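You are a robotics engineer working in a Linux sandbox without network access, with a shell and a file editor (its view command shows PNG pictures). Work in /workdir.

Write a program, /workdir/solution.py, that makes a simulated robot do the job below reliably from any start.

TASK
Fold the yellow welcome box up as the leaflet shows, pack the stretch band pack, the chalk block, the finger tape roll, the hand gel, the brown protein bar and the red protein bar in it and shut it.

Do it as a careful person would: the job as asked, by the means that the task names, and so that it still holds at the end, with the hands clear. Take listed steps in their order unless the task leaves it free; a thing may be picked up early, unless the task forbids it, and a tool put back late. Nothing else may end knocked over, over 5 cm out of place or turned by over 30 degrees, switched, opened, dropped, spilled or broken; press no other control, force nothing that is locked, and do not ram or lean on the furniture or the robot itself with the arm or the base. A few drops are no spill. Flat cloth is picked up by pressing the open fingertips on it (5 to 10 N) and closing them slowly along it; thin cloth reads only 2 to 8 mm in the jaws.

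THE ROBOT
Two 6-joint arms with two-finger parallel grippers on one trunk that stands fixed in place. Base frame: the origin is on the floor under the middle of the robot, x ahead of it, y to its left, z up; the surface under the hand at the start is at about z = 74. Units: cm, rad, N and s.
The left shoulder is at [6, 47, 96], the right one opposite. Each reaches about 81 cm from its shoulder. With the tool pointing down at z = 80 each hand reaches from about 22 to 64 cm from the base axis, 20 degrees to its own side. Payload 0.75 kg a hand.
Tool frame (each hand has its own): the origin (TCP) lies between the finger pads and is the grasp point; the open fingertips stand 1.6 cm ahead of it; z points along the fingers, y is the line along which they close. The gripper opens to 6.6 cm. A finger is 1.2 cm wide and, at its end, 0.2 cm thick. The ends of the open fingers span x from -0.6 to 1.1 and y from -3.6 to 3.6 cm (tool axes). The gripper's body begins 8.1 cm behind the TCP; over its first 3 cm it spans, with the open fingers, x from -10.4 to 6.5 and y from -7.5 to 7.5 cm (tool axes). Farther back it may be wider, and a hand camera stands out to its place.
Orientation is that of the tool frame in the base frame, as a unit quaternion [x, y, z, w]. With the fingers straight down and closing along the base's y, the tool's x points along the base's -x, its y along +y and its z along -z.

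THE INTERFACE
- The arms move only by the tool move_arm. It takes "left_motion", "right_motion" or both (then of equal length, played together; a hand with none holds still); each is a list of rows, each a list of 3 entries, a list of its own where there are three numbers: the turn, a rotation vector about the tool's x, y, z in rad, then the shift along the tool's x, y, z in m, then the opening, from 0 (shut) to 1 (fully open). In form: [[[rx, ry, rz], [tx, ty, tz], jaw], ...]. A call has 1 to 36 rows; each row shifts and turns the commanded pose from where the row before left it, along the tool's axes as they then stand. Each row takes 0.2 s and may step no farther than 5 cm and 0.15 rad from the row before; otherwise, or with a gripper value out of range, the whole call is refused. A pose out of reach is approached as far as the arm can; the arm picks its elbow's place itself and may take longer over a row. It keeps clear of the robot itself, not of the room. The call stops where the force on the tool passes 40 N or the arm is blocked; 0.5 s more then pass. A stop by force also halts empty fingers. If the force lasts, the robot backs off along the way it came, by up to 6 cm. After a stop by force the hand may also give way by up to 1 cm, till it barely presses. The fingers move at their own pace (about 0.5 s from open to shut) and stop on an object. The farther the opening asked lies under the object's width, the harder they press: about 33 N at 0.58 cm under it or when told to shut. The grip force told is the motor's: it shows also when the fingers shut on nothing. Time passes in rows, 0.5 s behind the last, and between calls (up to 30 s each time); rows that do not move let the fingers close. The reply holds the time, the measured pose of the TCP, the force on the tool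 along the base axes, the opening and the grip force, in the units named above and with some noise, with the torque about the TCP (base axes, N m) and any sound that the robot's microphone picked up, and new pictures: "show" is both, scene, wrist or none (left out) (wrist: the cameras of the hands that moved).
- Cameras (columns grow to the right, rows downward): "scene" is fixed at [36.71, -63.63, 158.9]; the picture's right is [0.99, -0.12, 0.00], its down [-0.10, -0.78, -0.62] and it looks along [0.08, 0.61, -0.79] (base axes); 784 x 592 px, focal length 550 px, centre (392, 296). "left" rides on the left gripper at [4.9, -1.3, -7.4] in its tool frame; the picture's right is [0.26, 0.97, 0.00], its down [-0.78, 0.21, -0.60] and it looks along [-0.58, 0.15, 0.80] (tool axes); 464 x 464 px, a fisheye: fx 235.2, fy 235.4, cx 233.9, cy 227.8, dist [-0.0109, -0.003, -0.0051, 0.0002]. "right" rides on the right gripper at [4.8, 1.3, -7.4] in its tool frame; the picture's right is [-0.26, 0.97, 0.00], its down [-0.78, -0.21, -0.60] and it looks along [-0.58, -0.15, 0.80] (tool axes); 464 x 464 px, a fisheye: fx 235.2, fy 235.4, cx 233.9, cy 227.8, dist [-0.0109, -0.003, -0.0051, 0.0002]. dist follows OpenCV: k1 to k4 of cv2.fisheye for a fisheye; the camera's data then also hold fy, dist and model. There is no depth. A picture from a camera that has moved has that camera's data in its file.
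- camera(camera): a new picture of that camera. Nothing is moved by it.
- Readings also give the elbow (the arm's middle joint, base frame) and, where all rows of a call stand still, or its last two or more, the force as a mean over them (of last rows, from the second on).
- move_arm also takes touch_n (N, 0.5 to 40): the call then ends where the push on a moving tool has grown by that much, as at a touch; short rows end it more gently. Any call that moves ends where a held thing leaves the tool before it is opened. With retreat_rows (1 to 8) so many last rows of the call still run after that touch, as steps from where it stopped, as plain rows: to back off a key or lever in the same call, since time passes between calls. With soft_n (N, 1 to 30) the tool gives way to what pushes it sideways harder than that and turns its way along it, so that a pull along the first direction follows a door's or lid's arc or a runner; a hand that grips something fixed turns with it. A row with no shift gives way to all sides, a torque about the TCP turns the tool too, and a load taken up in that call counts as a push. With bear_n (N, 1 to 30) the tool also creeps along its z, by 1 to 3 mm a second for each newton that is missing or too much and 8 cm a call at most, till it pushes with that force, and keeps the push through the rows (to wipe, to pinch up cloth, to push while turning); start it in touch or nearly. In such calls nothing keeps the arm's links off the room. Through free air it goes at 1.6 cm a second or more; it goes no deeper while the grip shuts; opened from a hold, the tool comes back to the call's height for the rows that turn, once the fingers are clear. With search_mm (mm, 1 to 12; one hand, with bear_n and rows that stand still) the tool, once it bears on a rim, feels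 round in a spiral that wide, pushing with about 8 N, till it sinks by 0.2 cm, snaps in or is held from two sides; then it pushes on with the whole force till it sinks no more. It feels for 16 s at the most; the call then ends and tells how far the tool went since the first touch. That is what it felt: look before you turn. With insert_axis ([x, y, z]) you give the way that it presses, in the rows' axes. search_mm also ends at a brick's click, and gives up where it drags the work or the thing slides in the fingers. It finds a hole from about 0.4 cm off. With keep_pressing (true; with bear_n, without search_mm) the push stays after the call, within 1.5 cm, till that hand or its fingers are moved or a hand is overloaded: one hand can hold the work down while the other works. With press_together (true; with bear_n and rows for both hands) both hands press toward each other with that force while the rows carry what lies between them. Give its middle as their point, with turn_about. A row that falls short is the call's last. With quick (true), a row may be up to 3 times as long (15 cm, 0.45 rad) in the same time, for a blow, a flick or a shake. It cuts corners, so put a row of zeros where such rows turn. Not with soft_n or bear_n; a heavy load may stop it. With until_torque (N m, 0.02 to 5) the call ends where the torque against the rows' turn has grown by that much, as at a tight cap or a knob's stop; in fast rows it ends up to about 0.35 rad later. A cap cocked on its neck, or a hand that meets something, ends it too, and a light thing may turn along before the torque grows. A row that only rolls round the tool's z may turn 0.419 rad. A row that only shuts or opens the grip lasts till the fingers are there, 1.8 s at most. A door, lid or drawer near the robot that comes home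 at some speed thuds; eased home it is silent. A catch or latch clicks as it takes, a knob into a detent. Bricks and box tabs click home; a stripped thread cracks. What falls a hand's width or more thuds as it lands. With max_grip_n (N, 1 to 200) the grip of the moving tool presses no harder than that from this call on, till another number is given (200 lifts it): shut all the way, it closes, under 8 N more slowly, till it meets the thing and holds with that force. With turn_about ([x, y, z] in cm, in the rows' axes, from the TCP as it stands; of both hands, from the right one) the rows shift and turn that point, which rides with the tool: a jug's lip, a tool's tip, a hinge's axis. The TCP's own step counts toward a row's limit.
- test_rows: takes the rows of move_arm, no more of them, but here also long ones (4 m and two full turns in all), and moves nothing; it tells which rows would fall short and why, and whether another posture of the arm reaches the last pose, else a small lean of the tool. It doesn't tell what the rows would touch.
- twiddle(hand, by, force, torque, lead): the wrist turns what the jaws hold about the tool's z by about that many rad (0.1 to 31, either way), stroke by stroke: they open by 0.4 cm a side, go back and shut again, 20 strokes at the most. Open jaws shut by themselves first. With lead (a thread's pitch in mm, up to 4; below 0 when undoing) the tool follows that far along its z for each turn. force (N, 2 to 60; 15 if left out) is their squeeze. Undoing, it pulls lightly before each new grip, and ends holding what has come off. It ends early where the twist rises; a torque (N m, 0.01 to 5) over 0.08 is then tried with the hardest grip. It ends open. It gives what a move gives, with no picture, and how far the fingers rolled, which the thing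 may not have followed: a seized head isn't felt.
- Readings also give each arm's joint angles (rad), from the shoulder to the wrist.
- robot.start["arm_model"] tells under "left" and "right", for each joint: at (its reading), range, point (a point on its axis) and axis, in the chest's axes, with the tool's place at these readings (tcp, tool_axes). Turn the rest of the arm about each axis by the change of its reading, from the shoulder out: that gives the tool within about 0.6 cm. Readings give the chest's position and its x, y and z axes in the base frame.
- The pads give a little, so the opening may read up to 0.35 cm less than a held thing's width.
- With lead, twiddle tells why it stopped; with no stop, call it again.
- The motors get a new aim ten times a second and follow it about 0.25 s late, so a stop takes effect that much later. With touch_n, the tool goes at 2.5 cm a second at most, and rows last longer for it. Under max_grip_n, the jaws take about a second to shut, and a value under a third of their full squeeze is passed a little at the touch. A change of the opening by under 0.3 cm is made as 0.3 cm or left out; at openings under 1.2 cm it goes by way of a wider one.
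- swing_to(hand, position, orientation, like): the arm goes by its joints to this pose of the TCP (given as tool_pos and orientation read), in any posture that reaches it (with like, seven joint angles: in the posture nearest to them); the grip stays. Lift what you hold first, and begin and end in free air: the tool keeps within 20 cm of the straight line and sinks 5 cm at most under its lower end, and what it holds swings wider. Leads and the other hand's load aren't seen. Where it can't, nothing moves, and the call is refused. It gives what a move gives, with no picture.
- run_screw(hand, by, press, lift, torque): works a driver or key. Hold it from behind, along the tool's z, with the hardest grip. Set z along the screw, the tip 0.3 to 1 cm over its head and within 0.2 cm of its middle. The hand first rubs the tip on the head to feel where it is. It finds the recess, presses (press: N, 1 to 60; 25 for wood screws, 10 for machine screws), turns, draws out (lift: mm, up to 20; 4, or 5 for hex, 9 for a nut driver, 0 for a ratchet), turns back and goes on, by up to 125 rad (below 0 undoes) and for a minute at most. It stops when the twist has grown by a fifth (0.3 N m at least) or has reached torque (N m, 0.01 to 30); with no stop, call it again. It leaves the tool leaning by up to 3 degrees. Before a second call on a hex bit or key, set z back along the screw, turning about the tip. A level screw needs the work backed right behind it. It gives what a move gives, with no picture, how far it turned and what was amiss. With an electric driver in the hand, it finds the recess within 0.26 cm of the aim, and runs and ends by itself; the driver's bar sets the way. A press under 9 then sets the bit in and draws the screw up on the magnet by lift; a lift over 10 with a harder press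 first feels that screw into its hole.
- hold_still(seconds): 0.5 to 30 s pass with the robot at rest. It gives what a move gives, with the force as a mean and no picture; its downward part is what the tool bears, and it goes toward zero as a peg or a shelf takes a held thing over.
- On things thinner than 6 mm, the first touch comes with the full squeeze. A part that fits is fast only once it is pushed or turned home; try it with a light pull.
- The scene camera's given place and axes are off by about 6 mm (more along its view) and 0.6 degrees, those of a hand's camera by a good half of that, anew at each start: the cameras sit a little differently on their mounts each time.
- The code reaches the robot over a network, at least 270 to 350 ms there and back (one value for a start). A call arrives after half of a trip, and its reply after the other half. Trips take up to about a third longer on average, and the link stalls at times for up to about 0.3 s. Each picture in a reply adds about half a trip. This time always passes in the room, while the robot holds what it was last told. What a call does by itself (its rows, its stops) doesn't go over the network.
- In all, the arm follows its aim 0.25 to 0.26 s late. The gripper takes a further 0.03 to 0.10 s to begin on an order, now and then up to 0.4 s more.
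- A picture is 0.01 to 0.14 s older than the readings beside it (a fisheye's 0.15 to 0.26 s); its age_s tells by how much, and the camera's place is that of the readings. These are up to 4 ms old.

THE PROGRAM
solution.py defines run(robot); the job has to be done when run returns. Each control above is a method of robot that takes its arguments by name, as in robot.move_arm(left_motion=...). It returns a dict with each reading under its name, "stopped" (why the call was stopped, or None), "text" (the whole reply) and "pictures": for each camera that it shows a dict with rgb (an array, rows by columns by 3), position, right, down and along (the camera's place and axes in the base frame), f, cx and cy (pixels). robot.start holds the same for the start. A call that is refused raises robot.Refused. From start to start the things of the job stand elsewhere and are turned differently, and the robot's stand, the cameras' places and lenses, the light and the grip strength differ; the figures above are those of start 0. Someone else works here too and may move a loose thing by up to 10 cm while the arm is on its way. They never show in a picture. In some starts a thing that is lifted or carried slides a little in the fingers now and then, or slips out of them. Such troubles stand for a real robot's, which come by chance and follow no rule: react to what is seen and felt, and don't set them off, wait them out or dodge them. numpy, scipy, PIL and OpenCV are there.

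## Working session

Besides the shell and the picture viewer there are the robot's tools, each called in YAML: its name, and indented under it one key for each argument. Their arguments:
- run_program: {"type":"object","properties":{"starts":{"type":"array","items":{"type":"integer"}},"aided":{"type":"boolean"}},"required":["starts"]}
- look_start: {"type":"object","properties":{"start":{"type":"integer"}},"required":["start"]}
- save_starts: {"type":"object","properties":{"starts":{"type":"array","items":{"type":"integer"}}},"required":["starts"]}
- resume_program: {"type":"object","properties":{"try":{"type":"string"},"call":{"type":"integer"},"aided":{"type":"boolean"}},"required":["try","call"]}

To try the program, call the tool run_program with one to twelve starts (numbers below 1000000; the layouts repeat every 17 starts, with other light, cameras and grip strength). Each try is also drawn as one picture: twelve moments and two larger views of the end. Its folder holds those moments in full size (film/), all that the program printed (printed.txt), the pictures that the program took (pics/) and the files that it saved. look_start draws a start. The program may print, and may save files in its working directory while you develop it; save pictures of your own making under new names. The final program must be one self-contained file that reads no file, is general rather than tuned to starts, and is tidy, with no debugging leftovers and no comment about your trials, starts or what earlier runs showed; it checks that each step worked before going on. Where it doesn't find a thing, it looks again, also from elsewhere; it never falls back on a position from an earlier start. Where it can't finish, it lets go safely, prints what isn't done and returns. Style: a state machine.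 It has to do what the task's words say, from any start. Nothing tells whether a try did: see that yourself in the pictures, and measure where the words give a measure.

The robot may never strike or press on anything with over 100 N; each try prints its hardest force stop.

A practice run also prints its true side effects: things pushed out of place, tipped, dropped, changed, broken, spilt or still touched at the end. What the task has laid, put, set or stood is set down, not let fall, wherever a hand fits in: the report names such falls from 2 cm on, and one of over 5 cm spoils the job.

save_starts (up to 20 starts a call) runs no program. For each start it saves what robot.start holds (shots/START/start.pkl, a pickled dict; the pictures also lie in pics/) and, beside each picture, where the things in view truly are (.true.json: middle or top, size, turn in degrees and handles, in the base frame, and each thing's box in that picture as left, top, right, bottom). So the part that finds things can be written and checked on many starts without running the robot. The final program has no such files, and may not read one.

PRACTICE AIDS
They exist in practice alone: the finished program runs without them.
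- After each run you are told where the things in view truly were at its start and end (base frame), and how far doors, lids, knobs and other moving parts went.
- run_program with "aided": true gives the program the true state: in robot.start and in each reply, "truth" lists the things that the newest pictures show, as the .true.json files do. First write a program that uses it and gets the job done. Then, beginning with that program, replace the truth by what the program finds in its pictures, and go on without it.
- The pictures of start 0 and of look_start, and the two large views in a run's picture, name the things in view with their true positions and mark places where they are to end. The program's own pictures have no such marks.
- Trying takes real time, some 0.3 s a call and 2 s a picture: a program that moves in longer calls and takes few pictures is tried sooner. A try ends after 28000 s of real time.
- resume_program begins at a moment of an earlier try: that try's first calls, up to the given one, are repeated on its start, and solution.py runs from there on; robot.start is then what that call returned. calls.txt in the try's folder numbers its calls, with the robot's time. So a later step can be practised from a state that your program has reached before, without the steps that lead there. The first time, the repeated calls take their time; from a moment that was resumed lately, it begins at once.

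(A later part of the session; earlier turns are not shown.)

```bash
cd /workdir && grep -E "  V|MARK|!!|cal|heard" runs/059_start18/dbg.txt | head -90 | cut -c1-150 | sed -e 's/fs=.*//' 
```

```text
== MARK find_blank #0 t=0
== MARK calibrate #1 t=0
#23 cal 26.71 1.0 0.98 0.99 1.0 0.81 0.99 0.92 1.0 [39.5  -3.71 74.  ] 11.63 T 39.5 -3.4 12/0 
== MARK crease_sides #23 t=60
#26   V [39.58 -3.67] 11.6 q 0.98 {} T 39.5 -3.4 12/0 
#32   V [42.24 -4.67] -7.4 q 0.97 {} T 42.2 -4.4 -7/0 
#35   V [42.22 -4.66] -7.5 q 0.96 {} T 42.2 -4.4 -7/0 
#41   V [42.84 -4.98] -15.1 q 0.98 {} T 42.9 -4.7 -15/0 
#46   V [43.11 -4.6 ] -15.4 q 0.98 {} T 42.9 -4.7 -15/0 
#59   V [43.04 -5.02] -15.9 q 0.94 0.9 {'far side': 87} T 42.7 -4.8 -15/0 ffe=-4 
== MARK crease_sides2 #59 t=140
#65   V [42.71 -5.13] -16.0 q 0.98 {} T 42.8 -4.8 -15/0 fbe=-4 ffe=-4 
#78   V [42.95 -5.26] -16.8 q 0.89 0.89 {'near side': 87} T 42.9 -5.0 -15/0 fbe=-4 ffe=-4 
== MARK crease_sides3 #78 t=198
== MARK turn_ears #78 t=198
#82   V [42.59 -5.25] -15.0 q 0.83 {} T 42.9 -5.0 -15/0 nfe=-8
#88   V [42.  -5.7] -1.4 q 0.41 0.92 {} T 41.5 -5.6 0/0 fbe=-4 nfe=-8 ns=85
#91   V [41.12 -5.92] -0.0 q 0.83 {} T 41.5 -5.6 0/0 nfe=-8
#97   V [40.85 -6.1 ] 3.4 q 0.95 {} T 40.4 -5.9 5/0 fbe=-4 nfe=-8 ns=84
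#100   V [40.52 -6.17] 3.8 q 0.84 {} T 40.4 -5.9 5/0 nfe=-8
#106   V [40.2  -6.19] 5.7 q 0.96 {} T 39.8 -6.0 7/0 fbe=-4 nfe=-8 ns=84
!! #106 turn_ears: the card does not slide to its place
#110   V [40.07 -6.19] 5.9 q 0.87 {} T 39.8 -6.0 7/0 fbe=-4 ffe=-4 
== MARK turn_ears2 #110 t=257
#113   V [39.82 -6.3 ] 6.2 q 0.85 {} T 39.8 -6.0 7/0 nfe=-8
#119   V [39.86 -6.16] 6.4 q 0.96 {} T 39.4 -6.0 8/0 fbe=-4 nfe=-8 ns=84
#122   V [39.54 -6.25] 6.9 q 0.87 {} T 39.4 -6.0 8/0 ffe=-4 nfe=-8
#128   V [39.38 -6.26] 7.2 q 0.96 {} T 38.9 -6.2 9/0 fbe=-4 nfe=-8 ns=84
#131   V [39.05 -6.39] 7.7 q 0.86 {} T 38.9 -6.2 9/0 ffe=-4 nfe=-8
#137   V [39.24 -6.31] 8.0 q 0.94 {} T 38.8 -6.2 9/0 fbe=-4 nfe=-8 ns=84
#142   V [39.24 -6.28] 7.9 q 0.82 {} T 38.8 -6.2 9/0 fbe=-4 ffe=-4 
#149   V [38.99 -6.15] 8.4 q 0.85 0.8 {'far back ear': 96} T 38.8 -6.2 9/0 fbe=89 ffe=-4 
== MARK turn_ears3 #149 t=346
#153   V [38.88 -6.46] 8.6 q 0.86 {} T 38.8 -6.2 9/0 nfe=-8
#159   V [38.99 -6.42] 8.7 q 0.9 {} T 38.8 -6.3 10/0 fbe=89 ffe=-4 nfe=-8
#164   V [38.17 -6.67] 10.2 q 0.89 {} T 38.8 -6.3 10/0 ffe=-4 
#171   V [38.92 -6.54] 8.6 q 0.95 0.95 {'near back ear': 88} T 38.8 -6.4 10/0 ffe=-4 
== MARK turn_ears4 #171 t=410
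#177   V [38.89 -6.52] 8.4 q 0.83 {} T 38.8 -6.4 10/0 fbe=89 ffe=-4 
#184   V [38.81 -6.68] 10.0 q 0.79 0.82 {'far front ear': 88} T 38.8 -6.4 10/0 fbe=89 ffe=89 
== MARK turn_ears5 #184 t=451
#190   V [38.75 -6.68] 9.7 q 0.75 {} T 38.8 -6.4 10/0 fbe=89 
#197   V [38.48 -6.8 ] 8.4 q 0.91 0.92 {'near front ear': 88} T 38.7 -6.3 10/0 fbe=89 
== MARK turn_ears6 #197 t=493
== MARK crease_rim #197 t=493
#201   V [38.59 -6.54] 9.3 q 0.96 {} T 38.8 -6.3 10/0 ffe=89 nfe=89
#207   V [38.49 -6.01] 11.2 q 0.97 {} T 38.4 -5.8 12/0 fbe=89 ffe=89 nbe=90 nfe=89
#212   V [38.   -6.24] 11.4 q 0.98 {} T 38.4 -5.9 12/0 fbe=89 ffe=89 
== MARK raise_front #221 t=550
#227   V [38.32 -6.81] 11.3 q 0.83 {} T 38.3 -5.9 12/0 fbe=89 
== MARK roll_front #231 t=575
#237   V [38.01 -6.  ] 11.3 q 0.98 {} T 38.4 -5.9 12/0 fbe=89 
== MARK lock_front #245 t=608
#247   V [38.28 -5.75] 10.8 q 0.85 {} T 38.5 -5.4 11/0 ffe=90 front=90 inner=102 nbe=90 nfe=90 ns=90 rim=77
#250 heard: click, click
#253   V [38.38 -5.41] 10.6 q 0.97 0.92 {'front': 92} T 38.5 -5.4 11/0 fbe=88 ffe=90 
== MARK crease_lid_flaps #253 t=623
#256   V [38.28 -5.72] 11.0 q 0.91 {} T 38.5 -5.4 11/0 ffe=90 
#262   V [42.66  4.87] 3.8 q 0.9 {} T 42.4 4.9 5/0 fbe=88 ffe=90 
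#266   V [42.28  4.58] 4.5 q 0.96 {} T 42.4 4.9 5/0 ffe=90 
#272   V [43.19  6.39] 1.8 q 0.97 {} T 42.9 6.5 3/0 fbe=88 ffe=90 
#277   V [43.13  6.27] 1.9 q 1.0 {} T 42.9 6.5 3/0 fbe=88 nbe=90 ns=90
#289   V [42.82  6.33] 2.8 q 0.99 1.0 {'tuck': 67} T 42.7 6.7 3/0 fbe=88 nbe=90 ns=90 tuck=66
== MARK crease_lid_flaps2 #289 t=698
#293   V [42.73  6.28] 2.9 q 0.89 {} T 42.8 6.6 3/0 ffe=90 front=90 inner=89 nfe=90 ns=90 rim=90 tuck=66
#300   V [43.13  6.53] 2.4 q 0.96 {} T 42.8 6.7 3/0 fbe=88 
!! #300 crease_lid_flaps: a place is out of reach
#304   V [42.59  6.24] 3.4 q 0.93 0.94 {'far wing': 0} T 42.8 6.7 3/0 fbe=88 
== MARK crease_lid_flaps3 #304 t=736
#307   V [42.76  6.28] 2.8 q 0.9 {} T 42.8 6.7 3/0 ffe=90 front=90 inner=89 nfe=90 ns=90 rim=90 tuck=66
#314   V [43.38  6.68] 1.8 q 0.99 {} T 43.2 6.9 2/0 fbe=88 
!! #314 crease_lid_flaps: a place is out of reach
#318   V [42.97  6.47] 2.6 q 0.92 0.94 {'far wing': 0} T 43.2 6.9 2/0 fbe=88 
== MARK crease_lid_flaps4 #318 t=772
#321   V [43.08  6.5 ] 2.1 q 0.9 {} T 43.2 6.9 2/0 ffe=90 front=90 inner=89 nfe=90 ns=90 rim=90 tuck=66
#328   V [43.62  6.92] 0.8 q 0.96 {} T 43.4 7.1 1/0 fbe=88 
#333   V [43.76  6.93] 0.8 q 0.93 {} T 43.4 7.1 2/0 fbe=88 nbe=90 ns=90 tuck=66
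#345   V [43.2   6.48] 1.9 q 0.99 0.86 {'far wing': 96} T 43.4 7.0 1/0 fbe=88 fw=94 nbe=90 ns=89 tuck=66
== MARK crease_lid_flaps5 #345 t=845
#352   V [43.61  6.08] 0.3 q 0.99 {} T 43.5 6.9 1/0 fbe=88 
#366   V [43.47  6.61] 1.1 q 0.95 0.93 {'near wing': 96} T 43.6 7.0 1/0 fbe=88 fw=94 nbe=90 nfe=90 nw=96 tuck=66
== MARK crease_lid_flaps6 #366 t=914
== MARK raise_back #366 t=914
#369   V [43.42  6.57] 1.0 q 0.73 {} T 43.6 7.0 1/0 front=90 inner=89 nfe=90 ns=89 nw=96 rim=90 tuck=66
#375   V [41.72  4.23] 0.5 q 0.91 {} T 41.7 4.6 0/0 fbe=88 ffe=90 front=90 inner=89 nfe=90 ns=89 rim=90
#378   V [41.6   4.19] -0.4 q 0.82 {} T 41.7 4.6 0/0 ffe=90 front=90 inner=89 nfe=90 nw=96 rim=90 tuck=66
#384   V [41.34  3.74] -0.5 q 0.87 {} T 41.2 4.0 0/0 fbe=88 ffe=90 front=90 inner=89 nfe=90 ns=89 rim=90
#389   V [41.54  3.57] -1.1 q 0.97 {} T 41.3 3.9 -1/0 ffe=90 front=90 inner=89 nbe=90 nfe=90 ns=89 rim=90 tuck=66
!! #396 STOP stopped in row 3 (right hand): the force on the tool passed its limit at 40 N (the readings are from after the stop); the commande
!! #396 raise_back: an arm was stopped
```

```bash
cd /workdir && wc -l dev/*.py && cat mk.sh && cat dev/motion.py dev/box.py
```

```text
    73 dev/base0.py
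   122 dev/box.py
   104 dev/dbg.py
    27 dev/e1.py
    35 dev/e10.py
    29 dev/e11.py
    20 dev/e12.py
    11 dev/e2.py
    24 dev/e3.py
     7 dev/e4.py
    11 dev/e5.py
    17 dev/e6.py
    12 dev/e7.py
    13 dev/e8.py
    20 dev/e9.py
   472 dev/hands.py
   207 dev/hands_old1.py
   273 dev/hands_old2.py
   321 dev/hands_old3.py
   390 dev/hands_old4.py
   193 dev/job.py
    24 dev/kin0.py
   271 dev/motion.py
    72 dev/p1.py
   110 dev/packer.py
   175 dev/plan.py
    70 dev/prim0.py
   233 dev/sight.py
    71 dev/things.py
  3407 total
#!/bin/bash
# usage: mk.sh [python lines for the debug build]
cd /workdir/dev; cat motion.py box.py sight.py plan.py things.py hands.py packer.py job.py dbg.py > ../solution.py; printf '%s\n' "$@" >> ../solution.py; python3 -m py_compile ../solution.py; date
from collections import namedtuple
from functools import cached_property
from itertools import combinations, product
from types import MappingProxyType

import numpy as np
import cv2
from scipy.optimize import least_squares
from scipy.spatial.transform import Rotation

UP = np.array([0.0, 0.0, 1.0])
TABLE = 74.0
FULL_OPENING = 6.6


class Setback(Exception):
    """A step did not go as planned and may be tried again."""


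def unit(v):
    v = np.asarray(v, float)
    return v / max(np.linalg.norm(v), 1e-12)


def level(v):
    return unit([v[0], v[1], 0.0])


def rot(v):
    return cv2.Rodrigues(np.asarray(v, float))[0]


def rotvec(R):
    return Rotation.from_matrix(R).as_rotvec()


def spin(axis, degrees):
    return rot(unit(axis) * np.radians(degrees))


def leaning(toward, degrees):
    """Direction that points down, leant by so many degrees toward a level direction."""
    a = np.radians(degrees)
    return level(toward) * np.sin(a) - UP * np.cos(a)


def tool_axes(z, x=None, y=None):
    """Tool orientation with the fingers along z and its x (or y) axis as near as may be to the one given."""
    z = unit(z)
    if x is None:
        x = np.cross(y, z)
    x = unit(x - z * np.dot(x, z))
    return np.stack([x, np.cross(z, x), z], 1)


Pose = namedtuple('Pose', 'R p jaw load', defaults=(None, None, None, np.zeros(6)))


def lowest_corner(R, y=0.0):
    """The lowest point of a fingertip's end, in the tool's axes."""
    return np.array([0.42 - 0.52 * np.clip(R[2, 0] / 0.1, -1, 1), y, 1.6])


def touching(R, point, jaw=0.0, finger=0, force=(0, 0, 0)):
    """The pose in which a fingertip (-1, 1, or 0 for both) lies at a point and pushes with a force."""
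    reach = R @ lowest_corner(R, finger * jaw / 2)
    return Pose(R, point - reach, jaw, np.r_[force, np.cross(reach, force)])


def raised(pose, height):
    return Pose(pose.R, pose.p + UP * height, pose.jaw)


class Kinematics:
    JOINTS = [0, 1, 3, 4, 5, 6]
    WEIGHT = np.array([1, 1, 1, 20, 20, 20.0])

    def __init__(self, model, chest):
        j = self.JOINTS
        self.q0 = np.array(model['at'])[j]
        self.limits = np.array(model['range'])[j]
        self.points = np.array(model['point'])[j] + chest
        self.axes = np.array([unit(a) for a in np.array(model['axis'])[j]])
        self.p0 = np.array(model['tcp']) + chest
        self.R0 = Rotation.from_matrix(np.array(model['tool_axes']).T).as_matrix()
        self.shoulder = self.points[1]

    def chain(self, q):
        R, t, axes, points = np.eye(3), np.zeros(3), [], []
        for a, c, dq in zip(self.axes, self.points, q - self.q0):
            axes.append(R @ a)
            points.append(R @ c + t)
            r = rot(a * dq)
            t = R @ (c - r @ c) + t
            R = R @ r
        return R @ self.R0, R @ self.p0 + t, np.array(axes), np.array(points)

    def forward(self, q):
        return self.chain(q)[:2]

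    def jacobian(self, q):
        _, p, axes, points = self.chain(q)
        return np.vstack([np.cross(axes, p - points).T, axes.T])

    def inverse(self, R, p, q):
        """Joint angles near q for a tool pose, and how far they miss it."""
        q = np.array(q, float)
        for _ in range(40):
            R1, p1, axes, points = self.chain(q)
            e = np.r_[p - p1, cv2.Rodrigues(R @ R1.T)[0].ravel()] * self.WEIGHT
            if np.linalg.norm(e) < 2e-3:
                break
            J = np.vstack([np.cross(axes, p1 - points).T, axes.T]) * self.WEIGHT[:, None]
            d = np.linalg.solve(J.T @ J + 0.1 * np.eye(6), J.T @ e)
            q = np.clip(q + d * min(1.0, 0.4 / np.abs(d).max()), self.limits[:, 0], self.limits[:, 1])
        return q, float(np.linalg.norm(e))

    def solve(self, R, p):
        """Joint angles for a tool pose in the usual posture, elbow up and wrist bent down."""
        x, y, _ = p - R[:, 2] * 20 - self.shoulder
        return self.inverse(R, p, [np.arctan2(y, x) * self.axes[0, 2], 0.6, 1.0, 0.0, 1.3, 0.0])


class Arm:
    """One arm. Rows are planned in joint space, so that sag and friction lag can be made up for."""
    FRICTION = np.array([5.4, 12.5, 6.8, 2.5, 1.5, 4.0]) / 1000
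    SAG = np.array([0.0, 22.0, 9.0, 0.0, 0.0, 0.0]) / 1000
    STIFFNESS = np.array([70, 285, 165, 40, 60, 15.0]) * 100

    def __init__(self, name, reading):
        self.name = name
        self.kin = Kinematics(reading['arm_model'][name], np.array(reading['chest position']))
        self.offset = np.zeros(6)
        self.camera_shift, self.camera_turn, self.table_tint = np.zeros(3), np.eye(3), None
        self.read(reading)
        self.jaw = self.opening
        self.load = np.zeros(6)
        self.sense = np.zeros(6)
        self.bias = np.zeros(6)
        self.q = self.q_now
        self.aim = self.command = (self.R, self.p)
        self.lost = True

    def read(self, reading):
        n = self.name
        self.told = Rotation.from_quat(reading[n + '_orientation']).as_matrix(), np.array(reading[n + '_tool_pos'], float)
        self.opening = reading[n + '_opening']
        self.force = np.array(reading.get(n + '_mean force', reading[n + '_wrist_force']), float)
        joints = np.array(reading[n + '_joint angles'])[Kinematics.JOINTS]
        self.q_now = self.kin.inverse(*self.told, joints)[0] + self.offset
        self.R, self.p = self.kin.forward(self.q_now)

    def view(self, picture):
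        """A picture of this arm's camera, put where the camera truly is."""
        view = View(picture)
        R, p = self.told
        view.eye = self.p + self.R @ ((view.eye - p) @ R + self.camera_shift)
        view.R = self.R @ self.camera_turn @ R.T @ view.R
        return view

    def give(self, q, load):
        return self.kin.jacobian(q).T @ load / self.STIFFNESS

    def lead(self, q, p):
        """What has to be added to joint angles q for the arm to come to rest at them, bearing its load."""
        weight = np.ones(6)
        weight[1] = np.linalg.norm((p - self.kin.shoulder)[:2]) / 55
        return weight * (self.FRICTION * self.sense - self.SAG) + self.give(q, self.load) + self.bias - self.offset

    def rebase(self):
        """Take the pose that is read as the one aimed at, with the command left as it is."""
        q_command = self.kin.inverse(*self.command, self.q_now)[0]
        self.bias += q_command - self.q_now - self.lead(self.q_now, self.p)
        self.q, self.aim = self.q_now, (self.R, self.p)

    def rows(self, way, step, turn):
        """Rows that lead through poses; what a pose leaves open stays as it is."""
        out = []
        for R1, p1, jaw1, load1 in way:
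            (R0, p0), jaw0, load0 = self.aim, self.jaw, self.load
            R1 = R0 if R1 is None else R1
            p1 = p0 if p1 is None else np.asarray(p1, float)
            jaw1 = jaw0 if jaw1 is None else jaw1
            w = rotvec(R0.T @ R1)
            n = 1 + int(max(np.linalg.norm(p1 - p0) / step, np.linalg.norm(w) / turn, np.linalg.norm((load1 - load0)[:3]) / 6))
            for t in np.arange(1, n + 1) / n:
                R, p = R0 @ rot(w * t), p0 + (p1 - p0) * t
                q = self.kin.inverse(R, p, self.q)[0]
                self.sense = np.clip(self.sense + (q - self.q) / 0.002, -1, 1)
                self.bias = self.bias * np.exp(-np.linalg.norm(p - self.aim[1]) / 10)
                self.q, self.aim = q, (R, p)
                self.jaw, self.load = jaw0 + (jaw1 - jaw0) * t, load0 + (load1 - load0) * t
                out += self.rows_to(*self.kin.forward(q + self.lead(q, p)))
        return out

    def rows_to(self, R, p):
        Rc, pc = self.command
        w = rotvec(Rc.T @ R)
        n = int(max(np.linalg.norm(p - pc) / 4.9, np.linalg.norm(w) / 0.145)) + 1
        out = []
        for k in range(n):
            shift = (Rc @ rot(w * k / n)).T @ (p - pc) / n / 100
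            out.append([(w / n).tolist(), shift.tolist(), float(np.clip(self.jaw / FULL_OPENING, 0, 1))])
        self.command = (R, p)
        return out


class Rig:
    """Both arms behind one robot interface."""

    def __init__(self, robot):
        self.robot = robot
        self.reply = robot.start
        self.left, self.right = Arm('left', robot.start), Arm('right', robot.start)
        self.arms = (self.left, self.right)
        self.clicks = 0

    def take(self, reply):
        self.reply = reply
        self.clicks += str(reply.get('heard')).count('click')
        for arm in self.arms:
            arm.read(reply)
        return reply

    def swing(self, arm, R, p, q=None):
        """Go to a pose by the joints; after this the commanded pose is known exactly."""
        q = arm.kin.inverse(R, p, arm.q_now if q is None else q)[0] - arm.offset
        R, p = arm.kin.forward(q)
        self.take(self.robot.swing_to(hand=arm.name, position=[float(c) for c in p],
                                      orientation=Rotation.from_matrix(R).as_quat().tolist(),
                                      like=np.insert(q, 2, 0.0).tolist()))
        arm.command, arm.lost = (R, p), False
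        arm.sense = np.sign(q + arm.offset - arm.q)
        arm.rebase()

    def move(self, ways, step=3.5, turn=0.12, rest=0, show=None, **options):
        """Run {arm: waypoints} together. Returns False if the robot stopped the motion."""
        plans = {arm: arm.rows(way, step, turn) for arm, way in ways.items()}
        length = max(len(rows) for rows in plans.values()) + rest
        for arm, rows in plans.items():
            rows += [[[0, 0, 0], [0, 0, 0], rows[-1][2]]] * (length - len(rows))
        for first in range(0, length, 36):
            call = {arm.name + '_motion': rows[first:first + 36] for arm, rows in plans.items()}
            if show and first + 36 >= length:
                call['show'] = show
            reply = self.take(self.robot.move_arm(**call, **options))
            if reply['stopped'] or 'out of reach' in reply['text']:
                for arm in plans:
                    arm.command, arm.lost, arm.load = arm.told, True, np.zeros(6)
                    arm.rebase()
                return False
        return True

    def go(self, arm, *way, **options):
        return self.move({arm: way}, **options)

    def settle(self, arm, tolerance=0.12, tries=2):
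        """Work off what is left of the position error, in free air."""
        R, p = arm.aim
        for _ in range(tries):
            if np.linalg.norm(arm.p - p) < tolerance:
                break
            arm.rebase()
            self.go(arm, Pose(R, p))

    def wait(self, seconds):
        self.take(self.robot.hold_still(seconds=seconds))

    def picture(self, arm):
        self.go(arm, Pose(load=arm.load), show='wrist')
        return self.reply['pictures'][arm.name]


CARD = 0.3
U, V = np.array([1.0, 0.0, 0.0]), np.array([0.0, 1.0, 0.0])


class Panel:
    """A convex piece of the blank, in the flat blank's axes; its hinge runs through pivot, and it lies toward out."""

    def __init__(self, parent, pivot, out, outline):
        self.parent = parent
        self.pivot = np.array([*pivot, CARD / 2])
        self.out = np.array([*out, 0.0])
        self.axis = np.cross(self.out, UP)
        outline = np.array(outline, float)
        self.outline = outline if cv2.contourArea(outline.astype(np.float32), True) > 0 else outline[::-1]
        along = np.roll(self.outline, -1, 0) - self.outline
        self.normals = along[:, ::-1] * [1, -1] / np.linalg.norm(along, axis=1)[:, None]
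        self.offsets = (self.normals * self.outline).sum(1)
        self.width = ((self.outline - pivot) @ np.array(out)).max()

    def covers(self, uv):
        return (uv @ self.normals.T <= self.offsets).all(-1)


def lay_out_blank():
    def strip(half, v0, v1, taper=0.0):
        return [(-half, v0), (half, v0), (half - taper, v1), (taper - half, v1)]

    panels = {'base': Panel(None, (0, 0), (0, 1), strip(10.65, -8.65, 8.65)),
              'front': Panel('base', (0, 8.65), (0, 1), strip(10.8, 8.65, 14.15)),
              'rim': Panel('front', (0, 14.15), (0, 1), strip(10.3, 14.15, 14.81)),
              'inner': Panel('rim', (0, 14.81), (0, 1), strip(10.3, 14.81, 20.15)),
              'back': Panel('base', (0, -8.65), (0, -1), strip(10.8, -8.65, -14.16)),
              'lid': Panel('back', (0, -14.16), (0, -1), strip(10.21, -14.16, -30.48)),
              'tuck': Panel('lid', (0, -30.48), (0, -1), strip(9.7, -30.48, -35.1, 1.0))}
    for side, s in (('near', -1), ('far', 1)):
        flip = np.array([s, 1])
        panels[side + ' side'] = Panel('base', (s * 10.65, 0), (s, 0),
                                       np.array([(10.65, -8.31), (16.15, -8.31), (16.15, 8.31), (10.65, 8.31)]) * flip)
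        panels[side + ' wing'] = Panel('lid', (s * 10.21, -22.3), (s, 0), np.array(
            [(10.21, -14.7), (12.05, -15.4), (13.1, -16.6), (14.05, -18.15), (14.88, -20.2), (14.88, -27.9), (10.21, -29.9)]) * flip)
        panels[side + ' tab'] = Panel('inner', (s * 6.0, 20.15), (0, 1),
                                      np.array([(4.2, 20.15), (7.7, 20.15), (7.5, 20.45), (4.4, 20.45)]) * flip)
        for end, t in (('front', 1), ('back', -1)):
            panels[f'{side} {end} ear'] = Panel(side + ' side', (s * 13.4, t * 8.31), (0, t), np.array(
                [(11.0, 8.31), (16.0, 8.31), (16.0, 12.1), (15.12, 14.3), (11.0, 14.3)]) * [s, t])
    return panels


PANELS = lay_out_blank()


def carried_by(name):
    return [name] + [n for key, panel in PANELS.items() if panel.parent == name for n in carried_by(key)]


def sample_edges(spacing=0.5):
    """Points along every panel's outline: {name: (points, outward normals, whether the edge is a crease)}."""
    samples = {}
    for name, panel in PANELS.items():
        points, normals = [], []
        for a, b, normal in zip(panel.outline, np.roll(panel.outline, -1, 0), panel.normals):
            n = int(np.linalg.norm(b - a) / spacing)
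            points += [a + (b - a) * (k + 0.5) / n for k in range(n)]
            normals += [normal] * n
        points, normals = np.array(points), np.array(normals)
        joined = [other for key, other in PANELS.items() if key == panel.parent or other.parent == name]
        crease = np.any([other.covers(points + normals * 0.02) for other in joined], 0)
        samples[name] = (np.c_[points, np.full(len(points), CARD / 2)], np.c_[normals, np.zeros(len(points))], crease)
    return samples


EDGES = sample_edges()


class Box:
    """The box's pose (origin under the middle of its floor, v toward its front) and its folds in degrees."""

    def __init__(self, R, p, folds=None):
        self.R, self.p = np.array(R, float), np.array(p, float)
        self.folds = MappingProxyType({name: 0.0 for name in PANELS} if folds is None else dict(folds))

    def __call__(self, u, v=None, z=0.0):
        return self.p + self.R @ (u if v is None else np.array([u, v, z], float))

    def folded(self, folds):
        return Box(self.R, self.p, {**self.folds, **folds})

    @property
    def yaw(self):
        return np.degrees(np.arctan2(self.R[1, 0], self.R[0, 0]))

    @cached_property
    def frames(self):
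        """For each panel the turn and shift that take it from the flat blank to where it is."""
        frames = {}
        for name, panel in PANELS.items():
            R, t = frames.get(panel.parent, (self.R, self.p))
            r = spin(panel.axis, self.folds[name])
            frames[name] = (R @ r, R @ (panel.pivot - r @ panel.pivot) + t)
        return frames

    @cached_property
    def heights(self):
        return {name: (PANELS[name].outline @ R[2, :2]).max() + t[2] for name, (R, t) in self.frames.items()}

    @property
    def top(self):
        """The height that a hand has to pass over; a raised lid is gone round instead."""
        lid = carried_by('back') if self.folds['back'] > 35 and self.folds['lid'] < 45 else ()
        return max(height for name, height in self.heights.items() if name not in lid)

    def depth(self, eye, rays):
        """How far along each ray the first panel lies."""
        nearest = np.full(len(rays), np.inf)
        for name, (R, t) in self.frames.items():
            start, way = (eye - t) @ R, rays @ R
            far = (CARD / 2 - start[2]) / np.where(np.abs(way[:, 2]) < 1e-6, 1e-6, way[:, 2])
            hit = (far > 0) & PANELS[name].covers(start[:2] + way[:, :2] * far[:, None])
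            nearest = np.where(hit, np.minimum(nearest, far), nearest)
        return nearest
```

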